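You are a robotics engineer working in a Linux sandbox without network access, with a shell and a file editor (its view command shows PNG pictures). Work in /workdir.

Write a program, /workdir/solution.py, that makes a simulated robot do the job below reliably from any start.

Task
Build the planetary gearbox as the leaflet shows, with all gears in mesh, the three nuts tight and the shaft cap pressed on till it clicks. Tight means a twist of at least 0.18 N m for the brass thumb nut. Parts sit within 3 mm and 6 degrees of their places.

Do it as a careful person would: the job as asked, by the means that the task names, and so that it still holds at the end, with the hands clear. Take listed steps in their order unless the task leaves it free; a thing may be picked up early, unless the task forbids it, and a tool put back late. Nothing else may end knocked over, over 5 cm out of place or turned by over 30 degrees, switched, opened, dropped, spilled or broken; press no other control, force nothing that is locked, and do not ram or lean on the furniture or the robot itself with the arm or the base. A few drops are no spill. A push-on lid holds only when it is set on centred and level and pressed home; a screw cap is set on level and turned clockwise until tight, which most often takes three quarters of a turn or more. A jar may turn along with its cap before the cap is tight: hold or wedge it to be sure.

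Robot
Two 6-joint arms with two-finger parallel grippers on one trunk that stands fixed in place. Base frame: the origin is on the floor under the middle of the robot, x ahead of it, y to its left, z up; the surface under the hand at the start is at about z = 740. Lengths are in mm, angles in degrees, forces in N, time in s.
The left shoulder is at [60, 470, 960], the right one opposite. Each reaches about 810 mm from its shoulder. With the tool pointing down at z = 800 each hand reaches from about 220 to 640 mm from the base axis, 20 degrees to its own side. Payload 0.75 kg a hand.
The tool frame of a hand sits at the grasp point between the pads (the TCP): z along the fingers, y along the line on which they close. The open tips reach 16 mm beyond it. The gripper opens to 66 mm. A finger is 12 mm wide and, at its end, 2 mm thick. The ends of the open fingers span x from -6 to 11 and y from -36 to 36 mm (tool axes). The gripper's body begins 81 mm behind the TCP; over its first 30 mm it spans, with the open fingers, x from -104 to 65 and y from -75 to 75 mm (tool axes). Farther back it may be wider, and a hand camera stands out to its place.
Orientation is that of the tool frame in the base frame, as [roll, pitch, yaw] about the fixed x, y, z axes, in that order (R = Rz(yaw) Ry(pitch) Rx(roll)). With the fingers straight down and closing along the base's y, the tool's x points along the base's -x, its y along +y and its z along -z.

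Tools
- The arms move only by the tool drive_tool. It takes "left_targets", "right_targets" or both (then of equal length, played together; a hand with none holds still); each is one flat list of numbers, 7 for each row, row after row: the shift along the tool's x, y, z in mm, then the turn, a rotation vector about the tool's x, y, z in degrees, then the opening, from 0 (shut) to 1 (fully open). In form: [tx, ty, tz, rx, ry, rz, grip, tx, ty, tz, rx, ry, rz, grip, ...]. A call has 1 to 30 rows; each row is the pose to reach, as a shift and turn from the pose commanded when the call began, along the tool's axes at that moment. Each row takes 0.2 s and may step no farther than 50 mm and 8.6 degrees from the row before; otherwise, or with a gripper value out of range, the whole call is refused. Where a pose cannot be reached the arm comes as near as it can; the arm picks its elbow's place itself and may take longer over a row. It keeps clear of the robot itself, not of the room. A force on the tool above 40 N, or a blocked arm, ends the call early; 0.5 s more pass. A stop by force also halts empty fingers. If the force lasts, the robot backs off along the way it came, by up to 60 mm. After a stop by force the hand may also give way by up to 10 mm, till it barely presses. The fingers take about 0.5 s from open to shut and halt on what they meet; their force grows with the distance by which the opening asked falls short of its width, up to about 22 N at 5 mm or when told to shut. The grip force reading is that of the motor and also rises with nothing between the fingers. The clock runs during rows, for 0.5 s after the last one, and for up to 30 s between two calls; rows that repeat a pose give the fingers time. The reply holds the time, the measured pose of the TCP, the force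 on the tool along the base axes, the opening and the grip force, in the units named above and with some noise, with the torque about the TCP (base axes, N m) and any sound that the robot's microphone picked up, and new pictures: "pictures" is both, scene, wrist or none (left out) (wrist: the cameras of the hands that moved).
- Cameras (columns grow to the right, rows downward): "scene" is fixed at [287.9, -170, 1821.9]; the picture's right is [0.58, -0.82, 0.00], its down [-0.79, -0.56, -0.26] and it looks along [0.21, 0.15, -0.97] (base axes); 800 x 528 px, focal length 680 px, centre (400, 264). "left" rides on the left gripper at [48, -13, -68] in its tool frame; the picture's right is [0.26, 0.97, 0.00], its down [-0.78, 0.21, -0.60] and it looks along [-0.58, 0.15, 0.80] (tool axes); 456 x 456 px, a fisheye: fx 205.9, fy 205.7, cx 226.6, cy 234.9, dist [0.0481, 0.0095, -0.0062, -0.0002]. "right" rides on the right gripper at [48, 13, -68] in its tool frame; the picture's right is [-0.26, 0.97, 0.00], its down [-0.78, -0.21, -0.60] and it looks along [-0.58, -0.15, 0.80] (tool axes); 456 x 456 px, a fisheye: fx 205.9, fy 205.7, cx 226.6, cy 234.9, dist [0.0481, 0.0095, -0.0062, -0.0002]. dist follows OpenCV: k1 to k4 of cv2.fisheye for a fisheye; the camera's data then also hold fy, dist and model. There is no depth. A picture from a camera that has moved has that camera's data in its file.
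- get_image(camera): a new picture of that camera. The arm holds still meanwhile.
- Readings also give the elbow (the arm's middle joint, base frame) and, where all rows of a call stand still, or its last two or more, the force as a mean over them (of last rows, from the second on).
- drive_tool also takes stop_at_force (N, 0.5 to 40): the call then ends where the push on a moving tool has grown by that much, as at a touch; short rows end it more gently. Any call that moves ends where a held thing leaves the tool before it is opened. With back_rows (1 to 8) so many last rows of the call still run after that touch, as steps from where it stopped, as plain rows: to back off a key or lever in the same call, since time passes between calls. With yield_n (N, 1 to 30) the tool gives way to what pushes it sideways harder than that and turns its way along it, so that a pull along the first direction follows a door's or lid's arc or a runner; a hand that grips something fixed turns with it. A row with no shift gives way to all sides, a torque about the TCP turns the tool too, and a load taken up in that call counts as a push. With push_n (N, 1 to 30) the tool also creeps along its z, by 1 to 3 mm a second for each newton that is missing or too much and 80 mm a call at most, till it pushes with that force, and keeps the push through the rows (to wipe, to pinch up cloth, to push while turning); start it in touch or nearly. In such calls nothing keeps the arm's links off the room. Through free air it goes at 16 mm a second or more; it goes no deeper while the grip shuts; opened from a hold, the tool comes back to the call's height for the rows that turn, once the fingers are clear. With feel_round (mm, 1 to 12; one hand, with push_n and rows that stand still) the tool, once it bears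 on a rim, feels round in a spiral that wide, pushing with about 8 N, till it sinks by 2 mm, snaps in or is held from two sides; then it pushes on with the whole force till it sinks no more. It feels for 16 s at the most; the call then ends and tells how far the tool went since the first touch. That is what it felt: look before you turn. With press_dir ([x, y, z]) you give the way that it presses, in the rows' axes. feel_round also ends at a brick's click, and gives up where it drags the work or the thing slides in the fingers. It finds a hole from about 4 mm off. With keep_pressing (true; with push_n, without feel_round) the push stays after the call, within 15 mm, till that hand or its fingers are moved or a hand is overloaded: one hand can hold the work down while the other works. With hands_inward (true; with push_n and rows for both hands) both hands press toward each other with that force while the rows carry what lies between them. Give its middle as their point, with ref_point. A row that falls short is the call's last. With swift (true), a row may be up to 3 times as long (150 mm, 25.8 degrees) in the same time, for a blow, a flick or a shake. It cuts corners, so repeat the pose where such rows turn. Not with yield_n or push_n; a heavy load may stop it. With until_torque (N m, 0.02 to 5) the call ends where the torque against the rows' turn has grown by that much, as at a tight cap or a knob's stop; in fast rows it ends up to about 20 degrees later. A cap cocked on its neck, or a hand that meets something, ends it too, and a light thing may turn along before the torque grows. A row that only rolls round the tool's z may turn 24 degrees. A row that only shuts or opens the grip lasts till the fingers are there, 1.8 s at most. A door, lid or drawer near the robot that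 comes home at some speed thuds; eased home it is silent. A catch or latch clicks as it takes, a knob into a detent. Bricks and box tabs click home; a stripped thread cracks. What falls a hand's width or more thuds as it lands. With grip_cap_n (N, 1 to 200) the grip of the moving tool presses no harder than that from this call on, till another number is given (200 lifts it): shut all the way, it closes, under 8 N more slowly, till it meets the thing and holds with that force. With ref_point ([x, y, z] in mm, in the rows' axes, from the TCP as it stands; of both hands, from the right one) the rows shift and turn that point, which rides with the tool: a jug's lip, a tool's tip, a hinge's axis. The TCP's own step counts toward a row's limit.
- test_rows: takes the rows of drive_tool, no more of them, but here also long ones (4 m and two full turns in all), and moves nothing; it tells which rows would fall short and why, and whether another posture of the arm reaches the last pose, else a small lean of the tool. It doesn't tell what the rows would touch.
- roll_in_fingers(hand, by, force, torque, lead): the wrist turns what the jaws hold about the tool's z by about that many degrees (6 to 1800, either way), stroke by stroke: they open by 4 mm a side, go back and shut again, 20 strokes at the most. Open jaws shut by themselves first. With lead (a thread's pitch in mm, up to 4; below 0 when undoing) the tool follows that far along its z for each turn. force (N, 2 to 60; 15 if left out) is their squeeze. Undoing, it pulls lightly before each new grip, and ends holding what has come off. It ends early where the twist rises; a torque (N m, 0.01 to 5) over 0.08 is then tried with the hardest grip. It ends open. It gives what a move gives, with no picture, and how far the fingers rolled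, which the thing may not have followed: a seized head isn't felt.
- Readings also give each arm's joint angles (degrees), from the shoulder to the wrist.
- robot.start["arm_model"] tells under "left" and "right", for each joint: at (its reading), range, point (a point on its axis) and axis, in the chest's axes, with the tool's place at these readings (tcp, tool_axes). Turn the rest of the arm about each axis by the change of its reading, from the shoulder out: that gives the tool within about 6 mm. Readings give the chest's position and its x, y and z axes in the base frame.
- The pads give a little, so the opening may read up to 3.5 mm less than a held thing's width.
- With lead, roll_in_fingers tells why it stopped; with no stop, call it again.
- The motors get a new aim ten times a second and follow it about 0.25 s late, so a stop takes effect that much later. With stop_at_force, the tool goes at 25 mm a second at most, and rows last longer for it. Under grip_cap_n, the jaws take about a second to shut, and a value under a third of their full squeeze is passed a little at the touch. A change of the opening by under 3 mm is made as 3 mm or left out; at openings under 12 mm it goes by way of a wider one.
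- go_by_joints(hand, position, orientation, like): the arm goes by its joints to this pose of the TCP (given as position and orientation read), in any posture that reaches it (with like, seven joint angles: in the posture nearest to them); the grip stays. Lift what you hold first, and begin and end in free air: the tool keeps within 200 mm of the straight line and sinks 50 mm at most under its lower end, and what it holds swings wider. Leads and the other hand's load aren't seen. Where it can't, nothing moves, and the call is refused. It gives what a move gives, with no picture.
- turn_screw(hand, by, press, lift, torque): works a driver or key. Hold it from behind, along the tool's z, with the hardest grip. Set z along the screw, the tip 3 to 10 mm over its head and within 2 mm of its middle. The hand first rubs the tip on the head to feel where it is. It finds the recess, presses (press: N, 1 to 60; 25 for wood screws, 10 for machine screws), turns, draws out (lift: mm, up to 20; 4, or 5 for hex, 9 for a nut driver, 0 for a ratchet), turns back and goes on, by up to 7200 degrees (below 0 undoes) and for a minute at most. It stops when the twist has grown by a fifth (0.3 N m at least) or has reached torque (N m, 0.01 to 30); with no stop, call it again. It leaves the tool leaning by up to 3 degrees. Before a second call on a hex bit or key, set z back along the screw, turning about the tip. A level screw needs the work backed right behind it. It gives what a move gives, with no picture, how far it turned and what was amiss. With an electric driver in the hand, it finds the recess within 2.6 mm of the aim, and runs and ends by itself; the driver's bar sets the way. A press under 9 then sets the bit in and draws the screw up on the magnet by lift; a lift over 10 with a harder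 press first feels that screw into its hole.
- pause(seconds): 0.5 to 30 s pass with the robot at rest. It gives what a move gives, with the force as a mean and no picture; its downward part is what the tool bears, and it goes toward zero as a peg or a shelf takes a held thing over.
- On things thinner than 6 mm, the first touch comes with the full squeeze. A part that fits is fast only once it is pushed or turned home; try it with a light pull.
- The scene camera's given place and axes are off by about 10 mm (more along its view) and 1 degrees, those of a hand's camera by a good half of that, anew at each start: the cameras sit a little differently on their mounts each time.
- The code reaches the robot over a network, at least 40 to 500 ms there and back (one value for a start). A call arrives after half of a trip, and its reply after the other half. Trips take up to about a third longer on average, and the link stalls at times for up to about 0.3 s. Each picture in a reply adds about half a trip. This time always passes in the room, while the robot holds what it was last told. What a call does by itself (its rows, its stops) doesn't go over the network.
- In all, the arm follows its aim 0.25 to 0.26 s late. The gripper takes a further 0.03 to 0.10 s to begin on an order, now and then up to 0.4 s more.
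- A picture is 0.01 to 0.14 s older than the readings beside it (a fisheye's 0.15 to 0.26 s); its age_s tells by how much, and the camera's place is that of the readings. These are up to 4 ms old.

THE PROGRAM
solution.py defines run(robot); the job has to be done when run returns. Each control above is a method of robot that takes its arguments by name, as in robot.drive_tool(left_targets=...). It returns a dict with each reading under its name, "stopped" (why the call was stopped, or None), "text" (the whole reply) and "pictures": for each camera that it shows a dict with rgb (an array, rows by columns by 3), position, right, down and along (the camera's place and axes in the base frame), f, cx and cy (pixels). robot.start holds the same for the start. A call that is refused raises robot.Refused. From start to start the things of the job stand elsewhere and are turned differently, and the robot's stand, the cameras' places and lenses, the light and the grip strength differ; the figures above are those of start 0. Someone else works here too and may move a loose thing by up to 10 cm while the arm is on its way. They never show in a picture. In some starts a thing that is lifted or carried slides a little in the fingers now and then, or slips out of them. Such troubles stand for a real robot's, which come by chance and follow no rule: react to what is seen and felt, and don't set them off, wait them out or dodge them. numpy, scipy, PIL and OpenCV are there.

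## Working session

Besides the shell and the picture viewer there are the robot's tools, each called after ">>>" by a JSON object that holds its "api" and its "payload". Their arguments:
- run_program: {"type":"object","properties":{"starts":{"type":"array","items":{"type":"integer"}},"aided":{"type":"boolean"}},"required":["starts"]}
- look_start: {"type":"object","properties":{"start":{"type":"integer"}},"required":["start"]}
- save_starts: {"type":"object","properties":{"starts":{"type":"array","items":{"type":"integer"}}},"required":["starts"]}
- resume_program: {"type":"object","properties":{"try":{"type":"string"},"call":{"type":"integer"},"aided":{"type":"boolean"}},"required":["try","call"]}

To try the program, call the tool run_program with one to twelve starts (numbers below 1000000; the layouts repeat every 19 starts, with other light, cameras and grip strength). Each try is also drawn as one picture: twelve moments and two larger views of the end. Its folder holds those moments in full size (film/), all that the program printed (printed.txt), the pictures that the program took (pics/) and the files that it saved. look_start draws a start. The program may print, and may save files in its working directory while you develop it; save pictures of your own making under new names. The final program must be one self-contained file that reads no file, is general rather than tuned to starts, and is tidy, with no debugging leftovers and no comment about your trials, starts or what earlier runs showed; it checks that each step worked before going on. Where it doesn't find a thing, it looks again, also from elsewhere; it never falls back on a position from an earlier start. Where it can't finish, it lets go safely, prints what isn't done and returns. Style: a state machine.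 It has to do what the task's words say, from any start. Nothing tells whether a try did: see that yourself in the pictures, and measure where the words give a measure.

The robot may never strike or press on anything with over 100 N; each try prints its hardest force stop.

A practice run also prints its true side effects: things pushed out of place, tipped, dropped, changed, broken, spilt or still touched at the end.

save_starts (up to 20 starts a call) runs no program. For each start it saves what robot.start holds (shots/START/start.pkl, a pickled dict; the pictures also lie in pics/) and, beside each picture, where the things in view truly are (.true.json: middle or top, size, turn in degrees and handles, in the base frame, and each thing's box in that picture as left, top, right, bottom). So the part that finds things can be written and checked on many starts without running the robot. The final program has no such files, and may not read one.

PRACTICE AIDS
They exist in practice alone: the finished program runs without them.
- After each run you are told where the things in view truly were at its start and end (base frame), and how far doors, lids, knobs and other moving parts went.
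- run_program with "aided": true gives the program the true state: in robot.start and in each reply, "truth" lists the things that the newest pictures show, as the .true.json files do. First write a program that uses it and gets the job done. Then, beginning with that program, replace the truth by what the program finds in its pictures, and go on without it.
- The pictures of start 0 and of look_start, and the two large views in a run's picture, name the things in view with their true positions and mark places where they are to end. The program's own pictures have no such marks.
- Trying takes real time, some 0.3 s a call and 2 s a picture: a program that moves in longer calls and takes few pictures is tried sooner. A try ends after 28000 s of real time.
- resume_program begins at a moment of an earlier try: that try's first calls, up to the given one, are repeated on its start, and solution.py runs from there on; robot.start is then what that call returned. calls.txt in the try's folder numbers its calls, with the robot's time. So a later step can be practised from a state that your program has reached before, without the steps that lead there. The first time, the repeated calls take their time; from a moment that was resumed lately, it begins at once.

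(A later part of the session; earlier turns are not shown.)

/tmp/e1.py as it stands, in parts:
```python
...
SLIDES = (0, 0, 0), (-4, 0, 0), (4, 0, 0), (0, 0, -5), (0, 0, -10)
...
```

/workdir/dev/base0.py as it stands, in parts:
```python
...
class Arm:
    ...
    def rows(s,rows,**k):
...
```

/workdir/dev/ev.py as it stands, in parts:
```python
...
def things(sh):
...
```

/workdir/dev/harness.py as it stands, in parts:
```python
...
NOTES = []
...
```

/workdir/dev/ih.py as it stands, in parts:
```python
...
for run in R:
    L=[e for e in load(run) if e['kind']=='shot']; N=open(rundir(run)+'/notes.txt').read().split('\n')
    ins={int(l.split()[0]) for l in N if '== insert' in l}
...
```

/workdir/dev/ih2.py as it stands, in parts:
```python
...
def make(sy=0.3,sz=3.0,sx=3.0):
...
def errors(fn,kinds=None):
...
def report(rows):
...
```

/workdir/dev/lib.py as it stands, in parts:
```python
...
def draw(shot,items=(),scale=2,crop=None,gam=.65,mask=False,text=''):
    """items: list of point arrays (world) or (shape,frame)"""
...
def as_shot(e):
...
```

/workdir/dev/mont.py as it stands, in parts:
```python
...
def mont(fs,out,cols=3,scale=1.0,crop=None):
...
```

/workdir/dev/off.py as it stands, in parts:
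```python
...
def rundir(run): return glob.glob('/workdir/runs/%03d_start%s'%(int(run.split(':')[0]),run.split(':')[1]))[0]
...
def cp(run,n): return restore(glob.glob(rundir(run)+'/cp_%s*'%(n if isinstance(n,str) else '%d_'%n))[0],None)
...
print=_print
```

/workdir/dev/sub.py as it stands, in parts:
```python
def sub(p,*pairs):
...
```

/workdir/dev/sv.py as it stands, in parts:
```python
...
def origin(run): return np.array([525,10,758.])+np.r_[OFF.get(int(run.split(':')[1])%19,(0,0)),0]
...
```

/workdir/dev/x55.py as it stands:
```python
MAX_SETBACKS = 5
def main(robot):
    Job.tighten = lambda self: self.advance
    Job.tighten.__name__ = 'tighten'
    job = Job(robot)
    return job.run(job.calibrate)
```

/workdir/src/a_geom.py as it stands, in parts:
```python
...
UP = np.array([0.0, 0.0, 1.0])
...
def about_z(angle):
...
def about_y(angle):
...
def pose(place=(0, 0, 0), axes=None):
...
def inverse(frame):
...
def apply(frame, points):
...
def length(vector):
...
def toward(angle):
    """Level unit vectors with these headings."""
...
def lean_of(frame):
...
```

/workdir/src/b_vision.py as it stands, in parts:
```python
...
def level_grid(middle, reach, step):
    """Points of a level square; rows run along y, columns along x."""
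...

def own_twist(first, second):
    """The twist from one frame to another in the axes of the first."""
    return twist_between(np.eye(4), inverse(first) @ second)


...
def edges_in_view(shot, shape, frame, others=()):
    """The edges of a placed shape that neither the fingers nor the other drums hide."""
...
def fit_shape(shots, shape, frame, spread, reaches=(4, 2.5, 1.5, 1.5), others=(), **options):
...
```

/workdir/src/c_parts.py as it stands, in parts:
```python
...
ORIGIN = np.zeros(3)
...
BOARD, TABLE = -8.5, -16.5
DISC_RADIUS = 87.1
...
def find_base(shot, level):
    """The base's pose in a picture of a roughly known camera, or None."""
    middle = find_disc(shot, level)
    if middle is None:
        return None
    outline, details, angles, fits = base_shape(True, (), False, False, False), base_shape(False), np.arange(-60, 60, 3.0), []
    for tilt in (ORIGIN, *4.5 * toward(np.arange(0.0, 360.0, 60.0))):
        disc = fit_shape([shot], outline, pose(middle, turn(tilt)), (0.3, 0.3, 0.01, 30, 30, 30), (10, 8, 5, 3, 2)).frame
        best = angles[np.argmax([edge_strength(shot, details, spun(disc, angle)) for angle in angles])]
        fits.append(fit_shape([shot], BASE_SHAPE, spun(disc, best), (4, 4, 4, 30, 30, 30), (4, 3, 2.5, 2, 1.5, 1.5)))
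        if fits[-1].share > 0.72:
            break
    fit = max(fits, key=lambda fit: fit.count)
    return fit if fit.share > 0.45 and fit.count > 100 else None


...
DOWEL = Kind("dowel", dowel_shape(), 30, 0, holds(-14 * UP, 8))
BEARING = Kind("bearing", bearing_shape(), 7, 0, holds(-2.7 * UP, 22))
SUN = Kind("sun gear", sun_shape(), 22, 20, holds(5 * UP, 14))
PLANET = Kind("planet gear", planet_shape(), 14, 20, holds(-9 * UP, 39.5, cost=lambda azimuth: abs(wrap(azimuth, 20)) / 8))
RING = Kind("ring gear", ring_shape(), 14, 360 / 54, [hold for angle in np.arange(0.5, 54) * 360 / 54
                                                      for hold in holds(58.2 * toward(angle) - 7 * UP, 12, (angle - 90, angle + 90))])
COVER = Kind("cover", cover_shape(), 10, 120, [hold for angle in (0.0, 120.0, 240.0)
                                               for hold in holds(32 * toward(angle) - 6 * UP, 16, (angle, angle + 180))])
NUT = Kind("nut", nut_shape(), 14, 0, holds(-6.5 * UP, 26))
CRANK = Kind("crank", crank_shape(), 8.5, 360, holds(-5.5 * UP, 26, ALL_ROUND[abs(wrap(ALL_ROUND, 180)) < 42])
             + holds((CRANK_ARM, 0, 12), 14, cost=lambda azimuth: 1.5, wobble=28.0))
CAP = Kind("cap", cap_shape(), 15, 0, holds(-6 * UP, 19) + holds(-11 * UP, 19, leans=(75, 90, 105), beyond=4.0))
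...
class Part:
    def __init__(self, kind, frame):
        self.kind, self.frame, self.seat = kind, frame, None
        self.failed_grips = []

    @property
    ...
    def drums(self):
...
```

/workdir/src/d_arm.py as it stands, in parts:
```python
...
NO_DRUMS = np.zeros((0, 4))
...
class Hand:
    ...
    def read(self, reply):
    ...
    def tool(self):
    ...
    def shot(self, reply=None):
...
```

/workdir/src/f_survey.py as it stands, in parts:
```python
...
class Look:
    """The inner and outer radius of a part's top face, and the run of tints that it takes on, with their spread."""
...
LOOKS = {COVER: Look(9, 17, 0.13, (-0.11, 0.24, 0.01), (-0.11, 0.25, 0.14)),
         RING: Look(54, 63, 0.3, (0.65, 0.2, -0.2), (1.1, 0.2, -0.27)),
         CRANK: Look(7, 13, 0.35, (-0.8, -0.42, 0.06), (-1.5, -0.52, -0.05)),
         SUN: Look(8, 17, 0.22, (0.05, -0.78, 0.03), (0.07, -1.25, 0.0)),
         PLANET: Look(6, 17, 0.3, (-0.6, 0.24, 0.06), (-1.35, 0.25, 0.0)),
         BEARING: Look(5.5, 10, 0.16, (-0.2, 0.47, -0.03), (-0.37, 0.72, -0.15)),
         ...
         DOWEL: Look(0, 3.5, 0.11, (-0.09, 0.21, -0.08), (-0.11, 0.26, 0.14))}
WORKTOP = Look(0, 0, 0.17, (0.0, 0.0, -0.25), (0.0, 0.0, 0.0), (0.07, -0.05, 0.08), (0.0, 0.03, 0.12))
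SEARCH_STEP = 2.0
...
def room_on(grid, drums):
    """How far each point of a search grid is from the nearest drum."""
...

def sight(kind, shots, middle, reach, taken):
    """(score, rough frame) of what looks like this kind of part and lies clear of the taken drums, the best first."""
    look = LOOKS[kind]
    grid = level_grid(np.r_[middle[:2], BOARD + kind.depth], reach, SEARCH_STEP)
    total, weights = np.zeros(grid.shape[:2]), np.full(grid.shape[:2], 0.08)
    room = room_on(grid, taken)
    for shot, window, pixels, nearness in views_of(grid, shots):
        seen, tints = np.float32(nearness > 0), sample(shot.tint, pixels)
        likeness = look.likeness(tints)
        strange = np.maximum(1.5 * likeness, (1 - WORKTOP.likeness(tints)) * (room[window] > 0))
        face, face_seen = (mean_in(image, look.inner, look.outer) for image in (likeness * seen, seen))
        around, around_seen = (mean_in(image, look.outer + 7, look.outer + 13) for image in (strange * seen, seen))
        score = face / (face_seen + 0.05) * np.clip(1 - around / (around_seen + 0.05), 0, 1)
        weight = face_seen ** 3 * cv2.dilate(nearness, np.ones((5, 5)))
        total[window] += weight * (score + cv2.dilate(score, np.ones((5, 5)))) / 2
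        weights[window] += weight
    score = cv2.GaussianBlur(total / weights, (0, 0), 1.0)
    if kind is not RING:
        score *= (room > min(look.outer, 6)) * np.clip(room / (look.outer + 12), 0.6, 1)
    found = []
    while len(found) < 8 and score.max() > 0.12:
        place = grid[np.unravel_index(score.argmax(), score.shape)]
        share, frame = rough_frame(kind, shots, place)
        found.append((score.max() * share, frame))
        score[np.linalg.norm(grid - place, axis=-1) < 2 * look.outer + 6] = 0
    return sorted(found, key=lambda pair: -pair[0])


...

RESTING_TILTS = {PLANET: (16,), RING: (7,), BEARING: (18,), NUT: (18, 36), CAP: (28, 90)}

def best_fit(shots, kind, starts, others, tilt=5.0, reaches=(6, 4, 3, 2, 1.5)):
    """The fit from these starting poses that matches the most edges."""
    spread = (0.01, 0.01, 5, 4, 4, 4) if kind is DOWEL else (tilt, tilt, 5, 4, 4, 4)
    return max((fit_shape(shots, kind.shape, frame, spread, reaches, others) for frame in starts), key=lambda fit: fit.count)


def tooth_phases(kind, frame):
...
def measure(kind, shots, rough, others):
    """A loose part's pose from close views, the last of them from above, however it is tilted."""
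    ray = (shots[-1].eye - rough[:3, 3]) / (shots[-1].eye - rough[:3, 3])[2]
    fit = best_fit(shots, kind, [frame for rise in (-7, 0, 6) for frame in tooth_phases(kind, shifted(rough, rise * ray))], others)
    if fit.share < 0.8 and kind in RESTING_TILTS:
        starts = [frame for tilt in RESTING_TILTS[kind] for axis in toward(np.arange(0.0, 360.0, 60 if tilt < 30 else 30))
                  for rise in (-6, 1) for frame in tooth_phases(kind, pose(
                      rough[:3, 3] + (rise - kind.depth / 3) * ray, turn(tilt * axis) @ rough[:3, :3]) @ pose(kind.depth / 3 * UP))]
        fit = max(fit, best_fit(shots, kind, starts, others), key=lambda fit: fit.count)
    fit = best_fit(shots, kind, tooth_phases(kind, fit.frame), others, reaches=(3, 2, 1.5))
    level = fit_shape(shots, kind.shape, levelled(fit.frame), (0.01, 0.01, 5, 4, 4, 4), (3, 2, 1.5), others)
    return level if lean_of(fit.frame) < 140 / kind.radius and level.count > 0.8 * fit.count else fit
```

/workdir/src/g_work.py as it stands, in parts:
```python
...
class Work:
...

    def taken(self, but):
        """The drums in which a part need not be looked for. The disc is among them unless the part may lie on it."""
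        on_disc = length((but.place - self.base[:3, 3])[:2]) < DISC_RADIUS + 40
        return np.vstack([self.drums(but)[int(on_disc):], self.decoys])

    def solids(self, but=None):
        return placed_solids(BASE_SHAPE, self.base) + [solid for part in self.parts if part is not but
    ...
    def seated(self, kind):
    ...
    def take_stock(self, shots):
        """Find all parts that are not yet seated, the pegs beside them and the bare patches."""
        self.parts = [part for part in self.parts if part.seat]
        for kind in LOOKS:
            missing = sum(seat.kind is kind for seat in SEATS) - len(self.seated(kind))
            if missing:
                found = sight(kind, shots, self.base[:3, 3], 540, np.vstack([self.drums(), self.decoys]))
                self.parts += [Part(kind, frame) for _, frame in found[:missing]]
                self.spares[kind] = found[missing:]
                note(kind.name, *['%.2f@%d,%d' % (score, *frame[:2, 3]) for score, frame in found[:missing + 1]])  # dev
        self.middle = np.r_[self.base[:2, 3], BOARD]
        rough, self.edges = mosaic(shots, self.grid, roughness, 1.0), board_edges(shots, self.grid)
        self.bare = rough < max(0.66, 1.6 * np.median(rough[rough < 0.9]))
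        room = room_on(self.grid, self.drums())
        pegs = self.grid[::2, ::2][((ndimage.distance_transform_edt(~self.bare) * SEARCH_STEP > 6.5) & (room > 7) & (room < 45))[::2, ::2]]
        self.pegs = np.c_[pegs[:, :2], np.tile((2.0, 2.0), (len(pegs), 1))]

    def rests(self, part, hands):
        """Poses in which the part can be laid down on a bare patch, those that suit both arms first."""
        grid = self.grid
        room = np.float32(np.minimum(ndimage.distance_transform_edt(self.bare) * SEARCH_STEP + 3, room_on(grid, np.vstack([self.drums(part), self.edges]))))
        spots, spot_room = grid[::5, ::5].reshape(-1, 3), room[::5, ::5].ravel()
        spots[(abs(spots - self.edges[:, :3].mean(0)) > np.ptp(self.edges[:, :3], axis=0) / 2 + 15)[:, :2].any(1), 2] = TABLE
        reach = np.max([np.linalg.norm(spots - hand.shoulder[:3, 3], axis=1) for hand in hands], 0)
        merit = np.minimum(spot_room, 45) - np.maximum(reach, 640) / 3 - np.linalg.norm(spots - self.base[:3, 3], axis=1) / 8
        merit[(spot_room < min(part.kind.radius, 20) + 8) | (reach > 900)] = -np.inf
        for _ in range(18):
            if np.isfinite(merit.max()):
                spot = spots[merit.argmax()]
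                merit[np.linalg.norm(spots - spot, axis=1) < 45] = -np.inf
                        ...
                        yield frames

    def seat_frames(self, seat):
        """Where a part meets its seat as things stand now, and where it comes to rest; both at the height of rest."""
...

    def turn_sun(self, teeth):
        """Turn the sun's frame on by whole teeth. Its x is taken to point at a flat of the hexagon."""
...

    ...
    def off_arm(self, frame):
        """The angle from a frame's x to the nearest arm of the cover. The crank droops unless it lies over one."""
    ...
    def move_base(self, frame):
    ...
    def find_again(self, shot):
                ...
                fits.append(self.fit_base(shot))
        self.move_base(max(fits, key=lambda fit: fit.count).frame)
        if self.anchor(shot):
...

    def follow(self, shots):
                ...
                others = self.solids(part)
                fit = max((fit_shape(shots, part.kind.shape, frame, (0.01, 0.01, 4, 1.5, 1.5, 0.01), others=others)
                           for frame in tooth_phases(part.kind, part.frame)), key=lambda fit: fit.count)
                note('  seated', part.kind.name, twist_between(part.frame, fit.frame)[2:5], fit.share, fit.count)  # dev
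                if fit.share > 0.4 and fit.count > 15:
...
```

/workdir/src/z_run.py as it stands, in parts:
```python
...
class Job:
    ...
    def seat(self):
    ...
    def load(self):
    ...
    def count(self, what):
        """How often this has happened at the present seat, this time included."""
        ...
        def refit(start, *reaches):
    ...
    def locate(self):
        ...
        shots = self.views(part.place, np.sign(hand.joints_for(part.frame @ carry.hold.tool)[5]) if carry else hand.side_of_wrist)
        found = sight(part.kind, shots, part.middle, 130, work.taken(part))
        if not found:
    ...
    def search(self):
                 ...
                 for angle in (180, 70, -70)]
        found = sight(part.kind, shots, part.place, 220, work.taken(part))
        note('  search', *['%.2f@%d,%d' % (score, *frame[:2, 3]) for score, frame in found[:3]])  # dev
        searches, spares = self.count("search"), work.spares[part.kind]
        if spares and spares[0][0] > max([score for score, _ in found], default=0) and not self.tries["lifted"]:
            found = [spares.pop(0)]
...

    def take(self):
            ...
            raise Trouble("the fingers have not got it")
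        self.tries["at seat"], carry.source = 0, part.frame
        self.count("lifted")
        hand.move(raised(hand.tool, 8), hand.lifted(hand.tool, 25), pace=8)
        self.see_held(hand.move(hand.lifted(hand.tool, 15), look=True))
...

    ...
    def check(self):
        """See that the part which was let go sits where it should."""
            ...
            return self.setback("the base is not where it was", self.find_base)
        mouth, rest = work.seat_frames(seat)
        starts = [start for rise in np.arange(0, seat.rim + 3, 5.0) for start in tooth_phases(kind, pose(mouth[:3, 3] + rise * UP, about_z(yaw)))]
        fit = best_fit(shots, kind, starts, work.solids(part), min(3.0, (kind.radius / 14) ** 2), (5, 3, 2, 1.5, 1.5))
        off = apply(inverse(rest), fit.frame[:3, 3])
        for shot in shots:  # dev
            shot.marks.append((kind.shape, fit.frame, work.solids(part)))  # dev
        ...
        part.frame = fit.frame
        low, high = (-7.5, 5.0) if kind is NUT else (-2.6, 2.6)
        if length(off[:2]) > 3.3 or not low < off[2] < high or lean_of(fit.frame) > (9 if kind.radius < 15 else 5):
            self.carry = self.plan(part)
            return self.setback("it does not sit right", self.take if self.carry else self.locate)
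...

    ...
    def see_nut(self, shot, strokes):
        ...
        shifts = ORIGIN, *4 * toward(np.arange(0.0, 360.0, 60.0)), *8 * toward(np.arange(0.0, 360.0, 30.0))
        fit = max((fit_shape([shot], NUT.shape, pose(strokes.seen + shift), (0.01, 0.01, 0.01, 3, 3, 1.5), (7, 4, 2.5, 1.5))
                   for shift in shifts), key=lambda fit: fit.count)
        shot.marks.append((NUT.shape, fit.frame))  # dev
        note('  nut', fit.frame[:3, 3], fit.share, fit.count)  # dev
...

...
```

View /workdir/v/a.png

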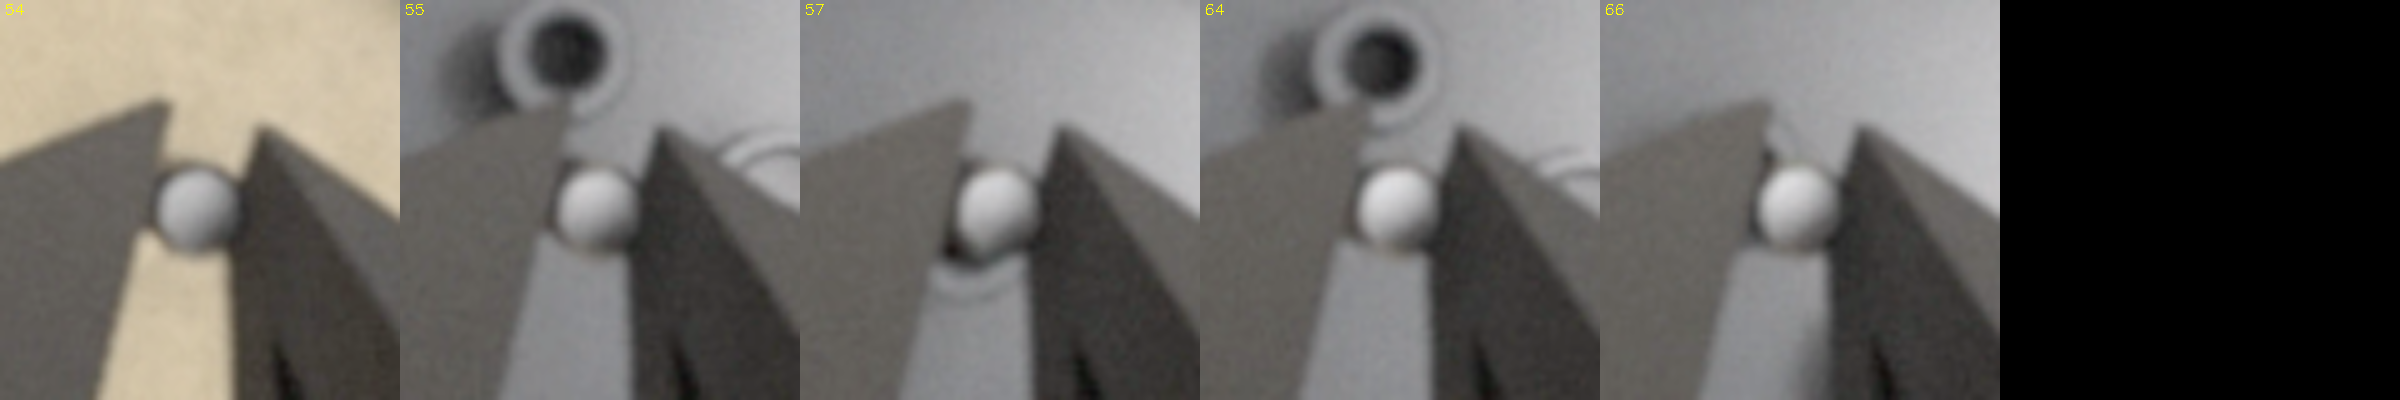

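```bash
cd /workdir/dev && cat > q.py <<'E'
from ev import *
E=pickle.load(open('ih.pkl','rb')); load('55:44')
ims=[]
D=[e for e in E if e['step']<3]
print(len(D))
for e in D[::5]+[e for e in D if e['run']=='55:55'][:2]:
    s=as_shot(e['S'][0]); fr=s.tool@e['held']
    p=apply(fr,ORIGIN)
    ims.append(draw(s,[apply(fr,3.1*toward(np.arange(0,360,30.)))],7,(p,26)))
    true=np.array(e['true']['centre'],float)-np.r_[e['ref']['centre'][:2],758.0]
    s2=as_shot(e['S'][1])
    print(e['run'],e['n'],e['hold'][2],(apply(s2.tool@e['held'],(0,0,-15))-e['base'][:3,3]-true).round(1),e['true']['tilt'], apply(e['held'],ORIGIN).round(1),s.gap)
mont(ims,'/workdir/v/a.png',6,1)
E
python3 q.py
```

```text
69
55:38 56 33 [ 0.2 -0.3 -0.7] 1 [ 5.9 -0.   3.3] 6.6
55:39 145 37 [-0.   0.5  1. ] 0 [ 5.6 -0.2  2.7] 6.8
55:43 96 28 [ 0.2 -0.2 -1.5] 0 [3.1 0.2 3.6] 7.0
55:47 53 33 [ 0.   0.7 -0.7] 2 [6.7 0.1 4. ] 6.8
55:49 156 28 [ 1.5  0.3 -0.4] 2 [ 3.6 -0.2  3. ] 6.5
55:51 89 33 [-0.8  0.2 -5.2] 0 [6.3 0.5 4.6] 6.5
55:55 54 33 [0.1 0.4 9.6] 4 [7.8 0.  2.3] 6.7
55:55 182 28 [0.9 0.2 0.4] 1 [ 4.1 -0.3  4.1] 6.7
50:1 85 33 [-0.2 -0.1 -0.7] 1 [6.  0.1 3.6] 6.7
50:3 56 33 [ 0.1 -0.1 -1.1] 1 [ 5.7 -0.1  3.9] 6.6
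50:4 138 37 [ 0.5 -0.  -0.5] 1 [5.1 0.  4. ] 7.0
50:7 90 28 [ 0.7  0.  -2. ] 0 [5.8 0.4 4.4] 6.8
50:14 53 37 [ 0.5  0.4 -0.5] 0 [ 5.9 -0.1  5.2] 6.6
50:15 127 33 [ 0.2  0.1 -0.3] 1 [ 4.3 -0.   3.4] 6.6
55:55 54 33 [0.1 0.4 9.6] 4 [7.8 0.  2.3] 6.7
55:55 63 33 [0.1 0.3 9.5] 1 [7.8 0.  2.3] 6.7
```

View /workdir/v/a.png

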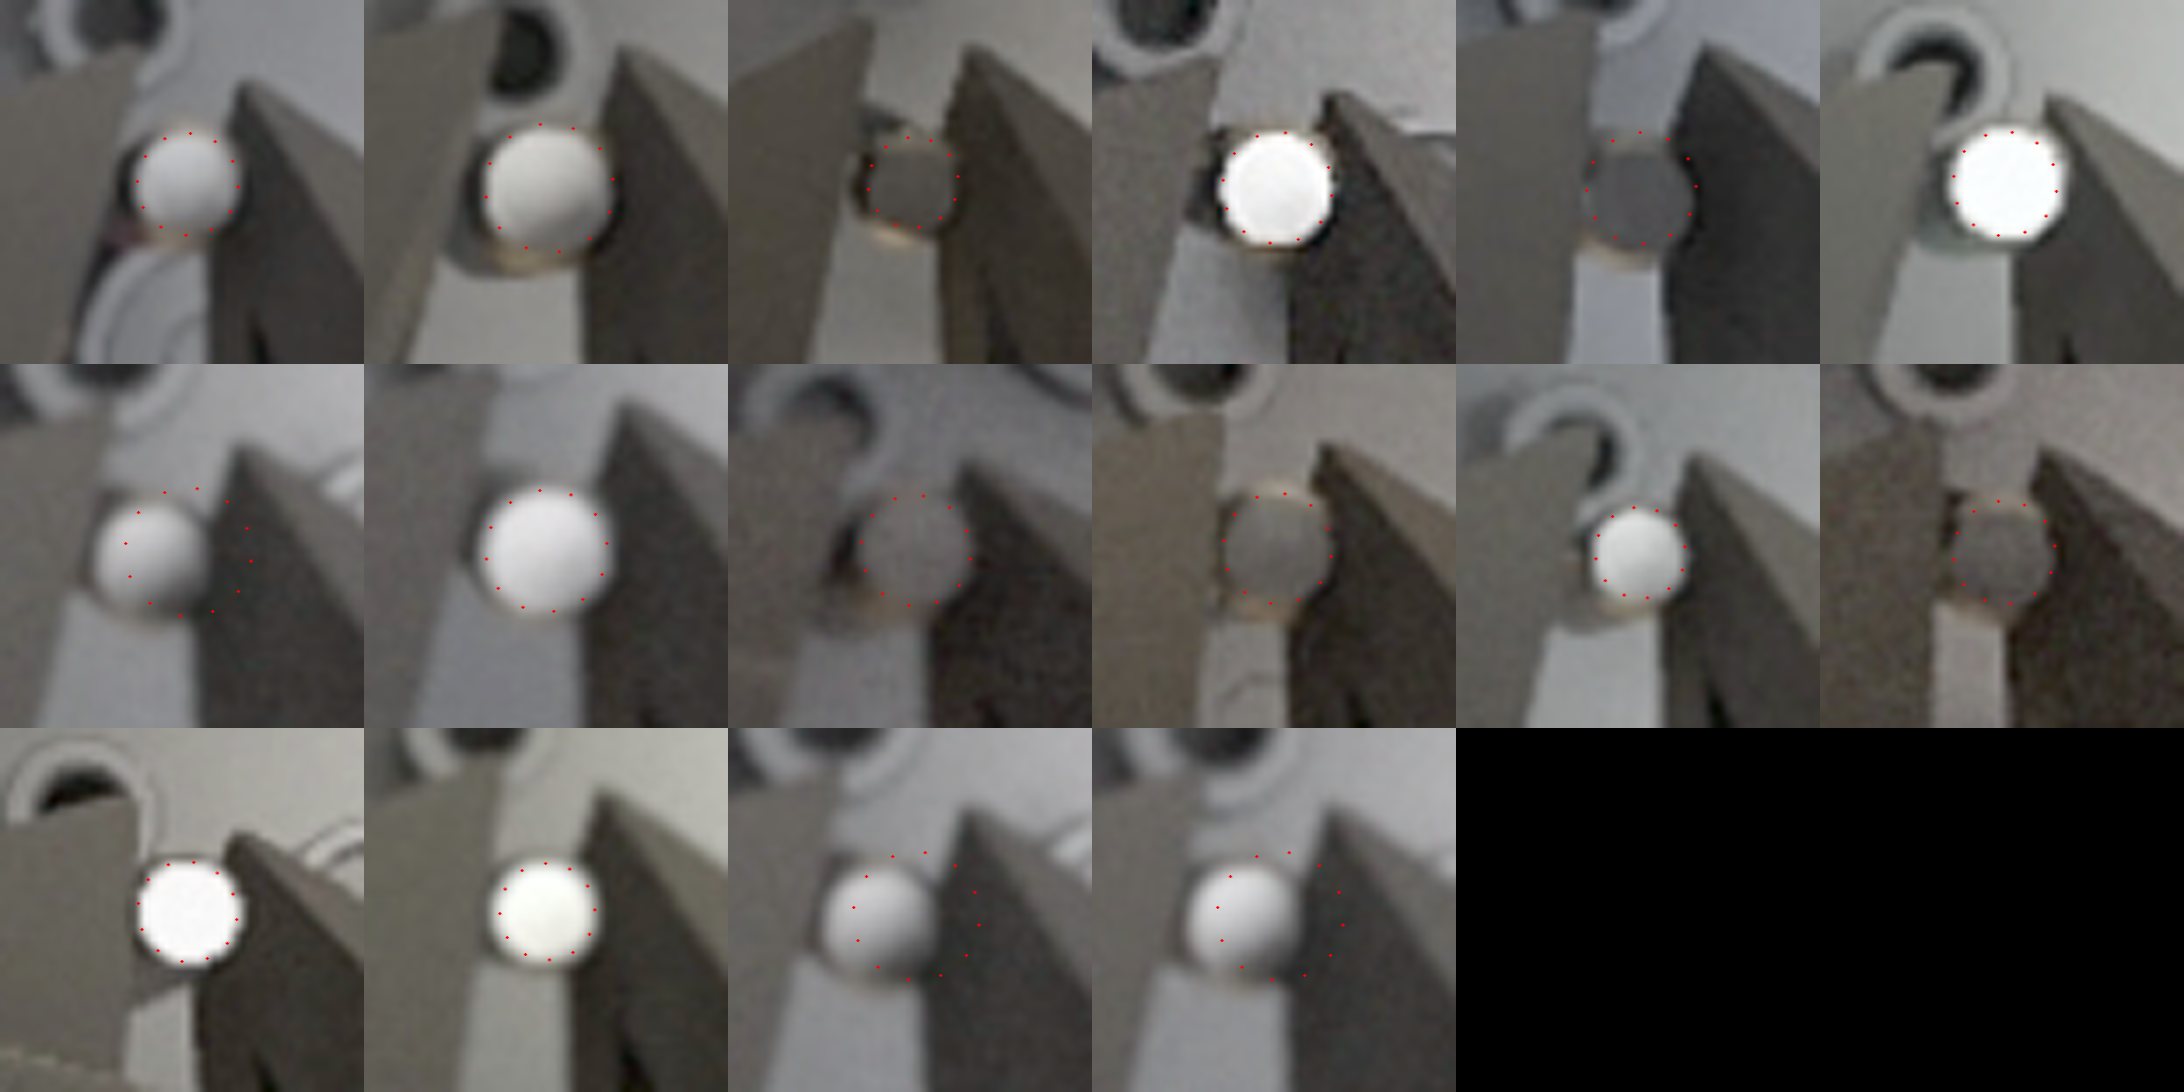

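```bash
cd /workdir/dev && cat > q.py <<'E'
from ev import *
E=pickle.load(open('ih.pkl','rb')); load('55:44')
D=[e for e in E if e['step']<3 and e['run']=='55:55'][:1]
ims=[]
for e in D:
  for S in e['S']:
    s=as_shot(S); tool=s.tool; frame=tool@e['held']; pivot=pose(e['hold'][0],about_z(e['hold'][1]))
    for sz in (3,8):
      for sl in ((0,0,0),(0,0,-5),(0,0,-10)):
        st=frame@pivot@pose(sl)@inverse(pivot)
        f=fit_shape([s],DOWEL.shape,st,(0.08,0.1,4,3,.3,sz),(6,4,2.5,1.5,1.5),expected=tool@e['taken'],pivot=pivot)
        print(sz,sl,(inverse(frame@pivot)@f.frame@pivot)[:3,3].round(1),round(f.share,2),f.count)
    ed=edges_in_view(s,DOWEL.shape,f.frame)
    ims.append(draw(s,[apply(f.frame,ed[:,:3])],12,(f.frame[:3,3],26)))
    print((inverse(frame@pivot)@tool@e['taken']@pivot)[:3,3])
mont(ims,'/workdir/v/a.png',6,1)
E
python3 q.py
```

```text
3 (0, 0, 0) [-1.   0.3 -3.3] 0.16 5
3 (0, 0, -5) [-1.   0.3 -3.2] 0.12 4
3 (0, 0, -10) [-1.   0.3 -3.3] 0.16 5
8 (0, 0, 0) [ -0.6   0.1 -10.5] 0.63 17
8 (0, 0, -5) [ -0.6   0.1 -10.5] 0.63 17
8 (0, 0, -10) [ -0.6   0.1 -10.5] 0.63 17
[ 0. -0. -0.]
3 (0, 0, 0) [-1.1  0.2 -2.6] 0.22 7
3 (0, 0, -5) [-1.1  0.2 -2.6] 0.22 7
3 (0, 0, -10) [-1.   0.2 -2.6] 0.22 7
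8 (0, 0, 0) [ -0.5   0.  -11. ] 0.74 20
8 (0, 0, -5) [ -0.5   0.  -11. ] 0.74 20
8 (0, 0, -10) [ -0.5   0.  -11. ] 0.74 20
[-0. -0.  0.]
```

```bash
cd /workdir/dev && cat > ih3.py <<'E'
from ih2 import *
def make2(gain=1.15,plus=0):
  state={}
  def new(shot,kind,held,taken,hold):
    taken=state.get(id(taken),taken); key=[k for k,v in state.items() if v is taken] or [id(taken)]
    tool=shot.tool; frame=tool@held
    tilt = min(4.0, (kind.radius / 14) ** 2)
    pivot=pose(hold[0],about_z(hold[1]))
    spread=(min(tilt,1.5),tilt*1.3,4,3,.3,3)
    def f(start,expected,reaches=(4,2.5,1.5,1.5)): return fit_shape([shot],kind.shape,start,spread,reaches,expected=expected,pivot=pivot)
    fit=f(frame,tool@taken)
    if fit.share<.7:
        starts=[s for a in ((0,-9,9) if kind.radius>15 else (0,)) for sl in SLIDES for s in tooth_phases(kind,frame@pivot@pose(sl,about_y(a))@inverse(pivot))]
        other=max((f(s,s,(6,4,2.5,1.5,1.5)) for s in starts),key=lambda fit:fit.count)
        if other.count > gain * fit.count+plus and other.share>.4:
            fit=other; state[key[0]]=inverse(tool)@fit.frame
    return (inverse(tool)@fit.frame if fit.share>.4 else held),fit.share
  return new
for name,fn in (('new',make()),('new2',make2()),('new3',make2(1.15,5))):
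    print(name); rows=errors(fn); report(rows)
    for k,R in rows.items():
        A=np.array([r[:5] for r in R]); m=np.median(A,0)
        for r in R:
            d=np.array(r[:3])-m[:3]
            if abs(d[2])>3 or length(d[:2])>1.8: print('     ',k,d.round(1),round(r[3],2),round(r[4],1),r[5],r[6])
E
python3 ih3.py
```

```text
new
dowel        n 69 med [ 0.06  0.15 -0.8   0.91 -0.52] q90|dev| [0.98 0.64 1.17] max [ 2.83  1.54 10.35]
bearing      n 86 med [-0.04 -0.13 -2.13  0.75 -0.43] q90|dev| [0.92 0.84 0.9 ] max [1.61 1.82 1.32]
sun gear     n 21 med [-0.19 -0.14 -0.58  0.87  0.25] q90|dev| [0.87 0.82 1.  ] max [1.86 1.05 1.2 ]
planet gear  n 79 med [-0.18 -0.04 -1.18  0.93 -0.34] q90|dev| [0.77 0.91 0.95] max [1.58 1.51 1.6 ]
ring gear    n 17 med [-0.52 -0.07 -1.13  0.95 -0.52] q90|dev| [0.97 0.81 0.7 ] max [1.08 0.91 1.15]
nut          n 34 med [ 0.2  -0.2  -1.08  0.72 -0.57] q90|dev| [0.73 0.79 1.47] max [1.06 1.29 3.8 ]
crank        n 19 med [ 2.03 -0.2   1.39  0.58 -0.99] q90|dev| [3.44 0.85 1.68] max [4.34 1.11 1.79]
      dowel [-0.4  0.1 10.4] 0.22 -3.3 55:55 54
      dowel [-0.3  0.1 10.3] 0.19 -0.4 55:55 63
      dowel [ 2.8 -0.3  2.9] 0.65 -11.8 55:55 82
      dowel [-1.3  1.3 -0. ] 0.53 -1.2 50:0 145
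      bearing [ 0.6 -1.8  0. ] 0.78 0.5 55:39 209
      bearing [ 1.2  1.5 -0.9] 0.78 -0.3 55:46 168
      bearing [-1.5  1.2  0.9] 0.64 -12.4 50:0 312
      sun gear [-1.9 -0.3  0.5] 0.73 -0.1 50:1 328
      nut [ 0.7 -0.5 -3.8] 0.8 -175.7 55:46 723
      crank [-3.3 -0.4 -0.6] 0.67 0.3 55:38 657
      crank [-4.1  0.7 -1.5] 0.63 -0.6 55:38 701
      crank [-1.6  1.1 -1.6] 0.67 0.5 55:38 756
      crank [-2.8  0.3 -1.5] 0.6 -3.5 55:39 874
      crank [-4.3  0.8 -0.8] 0.58 -0.3 55:43 745
new2
dowel        n 69 med [ 0.05  0.15 -0.87  0.91 -0.52] q90|dev| [1.05 0.74 1.25] max [ 3.25  1.74 10.41]
bearing      n 86 med [-0.03 -0.14 -2.34  0.76 -0.43] q90|dev| [0.97 0.82 1.25] max [1.59 1.81 2.98]
sun gear     n 21 med [-0.19 -0.14 -0.58  0.87  0.25] q90|dev| [0.87 0.82 1.  ] max [1.86 1.05 1.2 ]
planet gear  n 79 med [-0.18 -0.04 -1.18  0.93 -0.35] q90|dev| [0.75 0.91 0.92] max [1.58 1.51 1.6 ]
ring gear    n 17 med [-0.52 -0.07 -1.13  0.95 -0.52] q90|dev| [0.97 0.81 0.7 ] max [1.08 0.91 1.15]
nut          n 34 med [ 0.2  -0.21 -1.17  0.72 -0.57] q90|dev| [0.75 0.78 1.64] max [1.17 1.29 3.71]
crank        n 19 med [ 2.03 -0.2   1.41  0.58 -0.99] q90|dev| [3.35 1.11 1.78] max [4.34 1.37 2.26]
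      dowel [-0.   1.7 10.4] 0.46 -3.6 55:55 72
      dowel [ 3.3 -0.7 -1.6] 0.9 -11.8 55:55 82
      dowel [-1.3  1.3  0. ] 0.53 -1.2 50:0 145
      dowel [ 1.5 -0.5 -5.3] 0.53 0.1 50:5 92
      bearing [ 0.6 -1.8  0.2] 0.78 0.5 55:39 209
      bearing [ 1.2  1.5 -0.7] 0.78 -0.3 55:46 168
      bearing [-1.5  1.2  1.1] 0.64 -12.4 50:0 312
      sun gear [-1.9 -0.3  0.5] 0.73 -0.1 50:1 328
      nut [ 1.2 -0.1 -3.1] 0.71 -0.4 55:41 604
      nut [ 0.7 -0.5 -3.7] 0.8 -175.7 55:46 723
      crank [-3.3 -0.4 -0.6] 0.67 0.3 55:38 657
      crank [-3.7  0.7 -2. ] 0.75 0.6 55:38 701
      crank [-1.6  1.1 -1.6] 0.67 0.5 55:38 756
      crank [-2.8  0.3 -1.5] 0.6 -3.5 55:39 874
      crank [-1.6 -1.4 -2.3] 0.59 -0.3 55:41 816
      crank [-4.3  0.8 -0.8] 0.58 -0.3 55:43 745
new3
dowel        n 69 med [ 0.06  0.15 -0.85  0.91 -0.52] q90|dev| [1.06 0.73 1.11] max [4.1 1.8 9.5]
bearing      n 86 med [-0.03 -0.13 -2.34  0.76 -0.43] q90|dev| [0.92 0.84 1.11] max [1.59 1.82 2.98]
sun gear     n 21 med [-0.19 -0.14 -0.58  0.87  0.25] q90|dev| [0.87 0.82 1.  ] max [1.86 1.05 1.2 ]
planet gear  n 79 med [-0.18 -0.04 -1.18  0.93 -0.35] q90|dev| [0.75 0.91 0.92] max [1.58 1.51 1.6 ]
ring gear    n 17 med [-0.52 -0.07 -1.13  0.95 -0.52] q90|dev| [0.97 0.81 0.7 ] max [1.08 0.91 1.15]
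nut          n 34 med [ 0.2  -0.21 -1.08  0.72 -0.57] q90|dev| [0.75 0.78 1.59] max [1.17 1.29 3.8 ]
crank        n 19 med [ 2.03 -0.2   1.37  0.58 -0.99] q90|dev| [3.44 0.85 1.64] max [4.34 1.11 1.78]
      dowel [4.1 1.8 9.5] 0.28 -3.6 55:55 72
      dowel [ 2.8 -0.3  3. ] 0.65 -11.8 55:55 82
      dowel [-1.3  1.3  0. ] 0.53 -1.2 50:0 145
      bearing [ 0.6 -1.8  0.2] 0.78 0.5 55:39 209
      bearing [ 1.2  1.5 -0.7] 0.78 -0.3 55:46 168
      bearing [-1.5  1.2  1.1] 0.64 -12.4 50:0 312
      sun gear [-1.9 -0.3  0.5] 0.73 -0.1 50:1 328
      nut [ 1.2 -0.1 -3.2] 0.71 -0.4 55:41 604
      nut [ 0.7 -0.5 -3.8] 0.8 -175.7 55:46 723
      crank [-3.3 -0.4 -0.6] 0.67 0.3 55:38 657
      crank [-4.1  0.7 -1.5] 0.63 -0.6 55:38 701
      crank [-1.6  1.1 -1.5] 0.67 0.5 55:38 756
      crank [-2.8  0.3 -1.5] 0.6 -3.5 55:39 874
      crank [-4.3  0.8 -0.8] 0.58 -0.3 55:43 745
```

```bash
cd /workdir && grep -n -e SLIDES -e face_ahead -e off_arm -e 'owed > 7.5' src/*.py && sed -n '/def see_held/,/def holding/p' src/z_run.py
```

```text
src/d_arm.py:259:    def face_ahead(self):
src/g_work.py:140:        return frames[[self.off_arm(frame) < 33 for frame in frames]] if seat.kind is CRANK else frames
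src/g_work.py:142:    def off_arm(self, frame):
src/h_skills.py:43:    if owed > 7.5:
src/z_run.py:7:SLIDES = (0, 0, 0), (-4, 0, 0), (4, 0, 0), (0, 0, -5), (0, 0, -10)
src/z_run.py:104:            starts = [start for angle in ((0, -9, 9) if kind.radius > 15 else (0,)) for slide in SLIDES
src/z_run.py:129:            hand.face_ahead()
    def see_held(self, shot):
        """Refit where the part sits in the fingers; return whether it was seen there."""
        kind, carry, tool = self.part.kind, self.carry, shot.tool
        frame, pivot = tool @ carry.held, pose(carry.hold.point, about_z(carry.hold.azimuth))
        tilt = min(4.0, (kind.radius / 14) ** 2)

        def refit(start, *reaches):
            return fit_shape([shot], kind.shape, start, (min(tilt, 1.5), 1.3 * tilt, 4, 3, 0.3, 3), *reaches,
                             expected=tool @ carry.taken, pivot=pivot)
        fit = refit(frame)
        if fit.share < 0.7:
            starts = [start for angle in ((0, -9, 9) if kind.radius > 15 else (0,)) for slide in SLIDES
                      for start in tooth_phases(kind, frame @ pivot @ pose(slide, about_y(angle)) @ inverse(pivot))]
            other = max((refit(start, (6, 4, 2.5, 1.5, 1.5)) for start in starts), key=lambda fit: fit.count)
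            fit = other if other.count > 1.15 * fit.count else fit
        if fit.share > 0.4:
            carry.held = inverse(tool) @ fit.frame
        self.part.frame = tool @ carry.held
        shot.marks.append((kind.shape, fit.frame))  # dev
        note('  in hand', twist_between(np.eye(4), self.carry.hold.tool @ self.carry.held), fit.share, fit.count)  # dev
        return fit.share > 0.4

    def holding(self):
```

```bash
cd /workdir && cat > /tmp/e2.py <<'E'
exec(open('dev/sub.py').read())
sub('src/z_run.py', '''        def refit(start, *reaches):
            return fit_shape([shot], kind.shape, start, (min(tilt, 1.5), 1.3 * tilt, 4, 3, 0.3, 3), *reaches,
                             expected=tool @ carry.taken, pivot=pivot)
        fit = refit(frame)
''', '''        spread = min(tilt, 1.5), 1.3 * tilt, 4, 3, 0.3, 3
        fit = fit_shape([shot], kind.shape, frame, spread, expected=tool @ carry.taken, pivot=pivot)
''', '''        tilt = min(4.0, (kind.radius / 14) ** 2)

''', '''        tilt = min(4.0, (kind.radius / 14) ** 2)
''', '''            other = max((refit(start, (6, 4, 2.5, 1.5, 1.5)) for start in starts), key=lambda fit: fit.count)
            fit = other if other.count > 1.15 * fit.count else fit
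''', '''            slid = best_of(fit_shape([shot], kind.shape, start, spread, (6, 4, 2.5, 1.5, 1.5), pivot=pivot) for start in starts)
            if slid.count > 1.15 * fit.count + 5 and slid.share > 0.4:
                fit, carry.taken = slid, inverse(tool) @ slid.frame
''', '''sight(part.kind, shots, part.middle, 130, work.taken(part))''', '''work.look_for(part, shots, 130)''',
'''sight(part.kind, shots, part.place, 220, work.taken(part))''', '''work.look_for(part, shots, 220)''',
''' and not self.tries["lifted"]:''', ''' and not part.carried:''',
'''        self.tries["at seat"], carry.source = 0, part.frame
        self.count("lifted")
''', '''        self.tries["at seat"], carry.source, part.carried = 0, part.frame, True
''', '''        off = apply(inverse(rest), fit.frame[:3, 3])
''', '''        if fit.share < 0.65 or not work.sits_right(seat, fit.frame):
            perched = measure(kind, shots, pose(mouth[:3, 3] + (seat.rim / 2 + 2) * UP, about_z(yaw)), work.solids(part))
            fit = perched if perched.count > 1.15 * fit.count + 5 else fit
        off = apply(inverse(rest), fit.frame[:3, 3])  # dev
''', '''        low, high = (-7.5, 5.0) if kind is NUT else (-2.6, 2.6)
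        if length(off[:2]) > 3.3 or not low < off[2] < high or lean_of(fit.frame) > (9 if kind.radius < 15 else 5):
''', '''        if not work.sits_right(seat, fit.frame):
''', '''        mouth, rest = work.seat_frames(seat)
        starts''', '''        mouth, rest = work.seat_frames(seat)  # dev
        mouth = work.seat_frames(seat)[0]
        starts''', '''        fit = max((fit_shape([shot], NUT.shape, pose(strokes.seen + shift), (0.01, 0.01, 0.01, 3, 3, 1.5), (7, 4, 2.5, 1.5))
                   for shift in shifts), key=lambda fit: fit.count)
''', '''        fit = best_of(fit_shape([shot], NUT.shape, pose(strokes.seen + shift), (0.01, 0.01, 0.01, 3, 3, 1.5), (7, 4, 2.5, 1.5))
                      for shift in shifts)
''')
sub('src/b_vision.py', '''def own_twist(first, second):''', '''def best_of(fits):
    return max(fits, key=lambda fit: fit.count)


def own_twist(first, second):''')
sub('src/c_parts.py', '''    fit = max(fits, key=lambda fit: fit.count)
''', '''    fit = best_of(fits)
''', '''        self.failed_grips = []
''', '''        self.failed_grips, self.carried = [], False
''')
sub('src/f_survey.py', '''def sight(kind, shots, middle, reach, taken):
    """(score, rough frame) of what looks like this kind of part and lies clear of the taken drums, the best first."""
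    look = LOOKS[kind]
    grid = level_grid(np.r_[middle[:2], BOARD + kind.depth], reach, SEARCH_STEP)
    total, weights = np.zeros(grid.shape[:2]), np.full(grid.shape[:2], 0.08)
    room = room_on(grid, taken)
''', '''def sight(kind, shots, middle, reach, known, taken):
    """(score, rough frame) of what looks like this kind of part on the floor round the middle, the best first.

    It should have bare worktop or known drums around it, and lie clear of the taken drums.
    """
    look = LOOKS[kind]
    grid = level_grid(middle + kind.depth * UP, reach, SEARCH_STEP)
    total, weights = np.zeros(grid.shape[:2]), np.full(grid.shape[:2], 0.08)
    room, unknown = room_on(grid, taken), room_on(grid, known) > 0
''', '''(room[window] > 0))''', '''unknown[window])''',
'''    return max((fit_shape(shots, kind.shape, frame, spread, reaches, others) for frame in starts), key=lambda fit: fit.count)
''', '''    return best_of(fit_shape(shots, kind.shape, frame, spread, reaches, others) for frame in starts)
''', '''        fit = max(fit, best_fit(shots, kind, starts, others), key=lambda fit: fit.count)
''', '''        fit = best_of((fit, best_fit(shots, kind, starts, others)))
''', '''RESTING_TILTS = {PLANET: (16,),''', '''RESTING_TILTS = {SUN: (26,), PLANET: (16,),''',
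'''WORKTOP = Look(''', '''LOOKS_LIKE = {NUT: SUN, CAP: RING, DOWEL: BEARING}
WORKTOP = Look(''')
sub('src/g_work.py', '''    def taken(self, but):
        """The drums in which a part need not be looked for. The disc is among them unless the part may lie on it."""
        on_disc = length((but.place - self.base[:3, 3])[:2]) < DISC_RADIUS + 40
        return np.vstack([self.drums(but)[int(on_disc):], self.decoys])

''', '', '''                found = sight(kind, shots, self.base[:3, 3], 540, np.vstack([self.drums(), self.decoys]))
''', '''                known = np.vstack([self.drums(), self.decoys])
                found = sight(kind, shots, self.middle, 540, known, known)
''', '''        self.parts = [part for part in self.parts if part.seat]
''', '''        self.parts, self.middle = [part for part in self.parts if part.seat], np.r_[self.base[:2, 3], BOARD]
''', '''        self.middle = np.r_[self.base[:2, 3], BOARD]
        rough''', '''        rough''', '''    def rests(self, part, hands):''', '''    def look_for(self, part, shots, reach):
        """(score, rough frame) of what looks like a part round its last place and, once it has been carried, on the base."""
        kind, known, middle = part.kind, np.vstack([self.drums(part), self.decoys]), self.base[:3, 3]
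        found = sight(kind, shots, np.r_[part.middle[:2], BOARD], reach, known, known)
        if part.carried and length((part.middle - middle)[:2]) < reach:
            alike = [other.drums for other in self.parts if other is not part and other.kind in (kind, LOOKS_LIKE.get(kind))]
            for floor in {0.0, *(other.seat.top for other in self.seated(PLANET) + self.seated(COVER))}:
                found += [(score, frame) for score, frame in sight(kind, shots, middle + floor * UP, 90, known, np.vstack([self.decoys, *alike]))
                          if length((frame[:3, 3] - middle)[:2]) < DISC_RADIUS + 6]
        return sorted(found, key=lambda pair: -pair[0])

    def rests(self, part, hands):''', '''    def turn_sun(self, teeth):''', '''    def sits_right(self, seat, frame):
        """Whether a part in this pose is seated; a nut has yet to be run down, and the cap to be pressed on."""
        kind, off = seat.kind, apply(inverse(self.seat_frames(seat)[1]), frame[:3, 3])
        low, high = (-7.5, 5.0) if kind is NUT else (-2.6, 4.0) if kind is CAP else (-2.6, 2.6)
        lean = 9 if kind.radius < 15 else 7 if kind is CRANK else 5
        return length(off[:2]) < 3.3 and low < off[2] < high and lean_of(frame) < lean and (kind is not CRANK or self.off_arm(frame) < 40)

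    def turn_sun(self, teeth):''', '''        self.move_base(max(fits, key=lambda fit: fit.count).frame)''', '''        self.move_base(best_of(fits).frame)''',
'''                fit = max((fit_shape(shots, part.kind.shape, frame, (0.01, 0.01, 4, 1.5, 1.5, 0.01), others=others)
                           for frame in tooth_phases(part.kind, part.frame)), key=lambda fit: fit.count)
''', '''                fit = best_of(fit_shape(shots, part.kind.shape, frame, (0.01, 0.01, 4, 1.5, 1.5, 0.01), others=others)
                              for frame in tooth_phases(part.kind, part.frame))
''')
E
python3 /tmp/e2.py && python3 build.py dev dev/x55.py && cd dev && cat > q.py <<'E'
from off import *
# replay check() offline on recorded events
def replay(run,n):
    L=load(run); job=cp(run,'%d_check'%n)
    for p in job.work.parts: p.carried=True
    if not hasattr(job.work,'edges'): job.work.edges=NO_DRUMS
    S=[as_shot(e) for e in L if e['kind']=='shot' and n<e['n']<=n+4][:3]
    for s in S: s.marks=[]
    job.views=lambda *a:S
    NOTES.clear(); t=time.time(); st=job.check(); print(run,n,st.__name__,[l for l in NOTES if 'result' in l or '!!' in l],round(time.time()-t,1))
    return job,S
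import re
for run in ['55:47','55:49','55:46','55:54','55:38']:
    N=open(rundir(run)+'/notes.txt').read().split('\n')
    last=None
    for l in N:
        if '== check' in l: last=int(l.split()[0])
        if '!! it does not sit' in l or '!! it is not in its seat' in l:
            try: replay(run,last)
            except Exception as e: print(run,last,'ERR',repr(e))
E
python3 q.py
```

```text
2452 lines
cap: it does not sit right
55:47 786 take [' 786   result [1.86 3.8  0.81] lean 22.46 yaw -2.23 0.97 183', ' 786 !! it does not sit right'] 0.6
cap: it is not in its seat
55:47 797 search [' 797   result [-0.14  0.66 -8.71] lean 89.74 yaw 0.4 0.25 49', ' 797 !! it is not in its seat'] 1.0
cap: it is not in its seat
55:47 804 search [' 804   result [ 3.81 -0.54  6.54] lean 90.41 yaw 1.09 0.24 52', ' 804 !! it is not in its seat'] 1.1
planet gear: it is not in its seat
55:49 432 search [' 432   result [2.22 0.93 8.77] lean 22.42 yaw 15.96 0.38 142', ' 432 !! it is not in its seat'] 2.0
planet gear: it is not in its seat
55:49 438 search [' 438   result [2.14 1.12 9.14] lean 19.77 yaw 15.92 0.38 143', ' 438 !! it is not in its seat'] 2.0
planet gear: it does not sit right
55:46 393 take [' 393   result [-3.17 -1.14  8.05] lean 15.36 yaw -13.01 0.96 393', ' 393 !! it does not sit right'] 1.0
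nut: it is not in its seat
55:46 697 search [' 697   result [ -0.82   3.59 -11.81] lean 43.08 yaw 9.28 0.35 94', ' 697 !! it is not in its seat'] 1.2
nut: it is not in its seat
55:46 740 search [' 740   result [ -1.01   3.94 -12.7 ] lean 41.29 yaw -49.89 0.35 93', ' 740 !! it is not in its seat'] 1.2
planet gear: it does not sit right
55:54 429 take [' 429   result [2.31 1.3  7.37] lean 5.24 yaw 6.62 0.81 311', ' 429 !! it does not sit right'] 1.2
crank: it does not sit right
55:54 812 take [' 812   result [1.91 0.44 2.59] lean 7.94 yaw -1.53 0.68 306', ' 812 !! it does not sit right'] 1.0
crank: it does not sit right
55:54 852 take [' 852   result [ 2.17 -0.06  5.08] lean 10.64 yaw -2.7 0.62 282', ' 852 !! it does not sit right'] 0.9
crank: it does not sit right
55:54 882 take [' 882   result [ 1.35  0.62 -0.28] lean 7.08 yaw -0.16 0.73 300', ' 882 !! it does not sit right'] 1.0
crank: it does not sit right
55:54 915 take [' 915   result [ 1.06  0.73 -0.15] lean 6.23 yaw -0.54 0.72 296', ' 915 !! it does not sit right'] 0.9
crank: it does not sit right
55:54 967 take [' 967   result [1.42 0.73 0.93] lean 6.51 yaw 2.05 0.67 291', ' 967 !! it does not sit right'] 1.0
crank: it does not sit right
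55:54 997 take [' 997   result [1.24 0.74 0.04] lean 7.07 yaw -0.06 0.69 285', ' 997 !! it does not sit right'] 1.0
```

```bash
cd /workdir/dev && cat > q2.py <<'E'
exec(open('q.py').read().split('import re')[0])
job,S=replay('55:49',432)
from ev import things
print([ (t['name'],t['centre'],t['tilt']) for t in things(S[-1]) if 'planet' in t['name']], origin('55:49'), job.work.seat_frames(job.seat)[1][:3,3])
ims=[draw(s,[apply(m[1],edges_in_view(s,*m)[:,:3]) for m in s.marks[-1:]],5,(job.work.seat_frames(job.seat)[1][:3,3],75)) for s in S]
mont(ims,'/workdir/v/a.png',3,1)
E
python3 q2.py
```

```text
planet gear: it is not in its seat
55:49 432 search [' 432   result [2.22 0.93 8.77] lean 22.42 yaw 15.96 0.38 142', ' 432 !! it is not in its seat'] 2.0
[('planet gear', [440.0, 495.0, 759.0], 0), ('planet gear', [506.0, 143.0, 787.0], 22), ('planet gear', [561.0, 110.0, 778.0], 0)] [525. 110. 758.] [-18.78  30.39  26.87]
```

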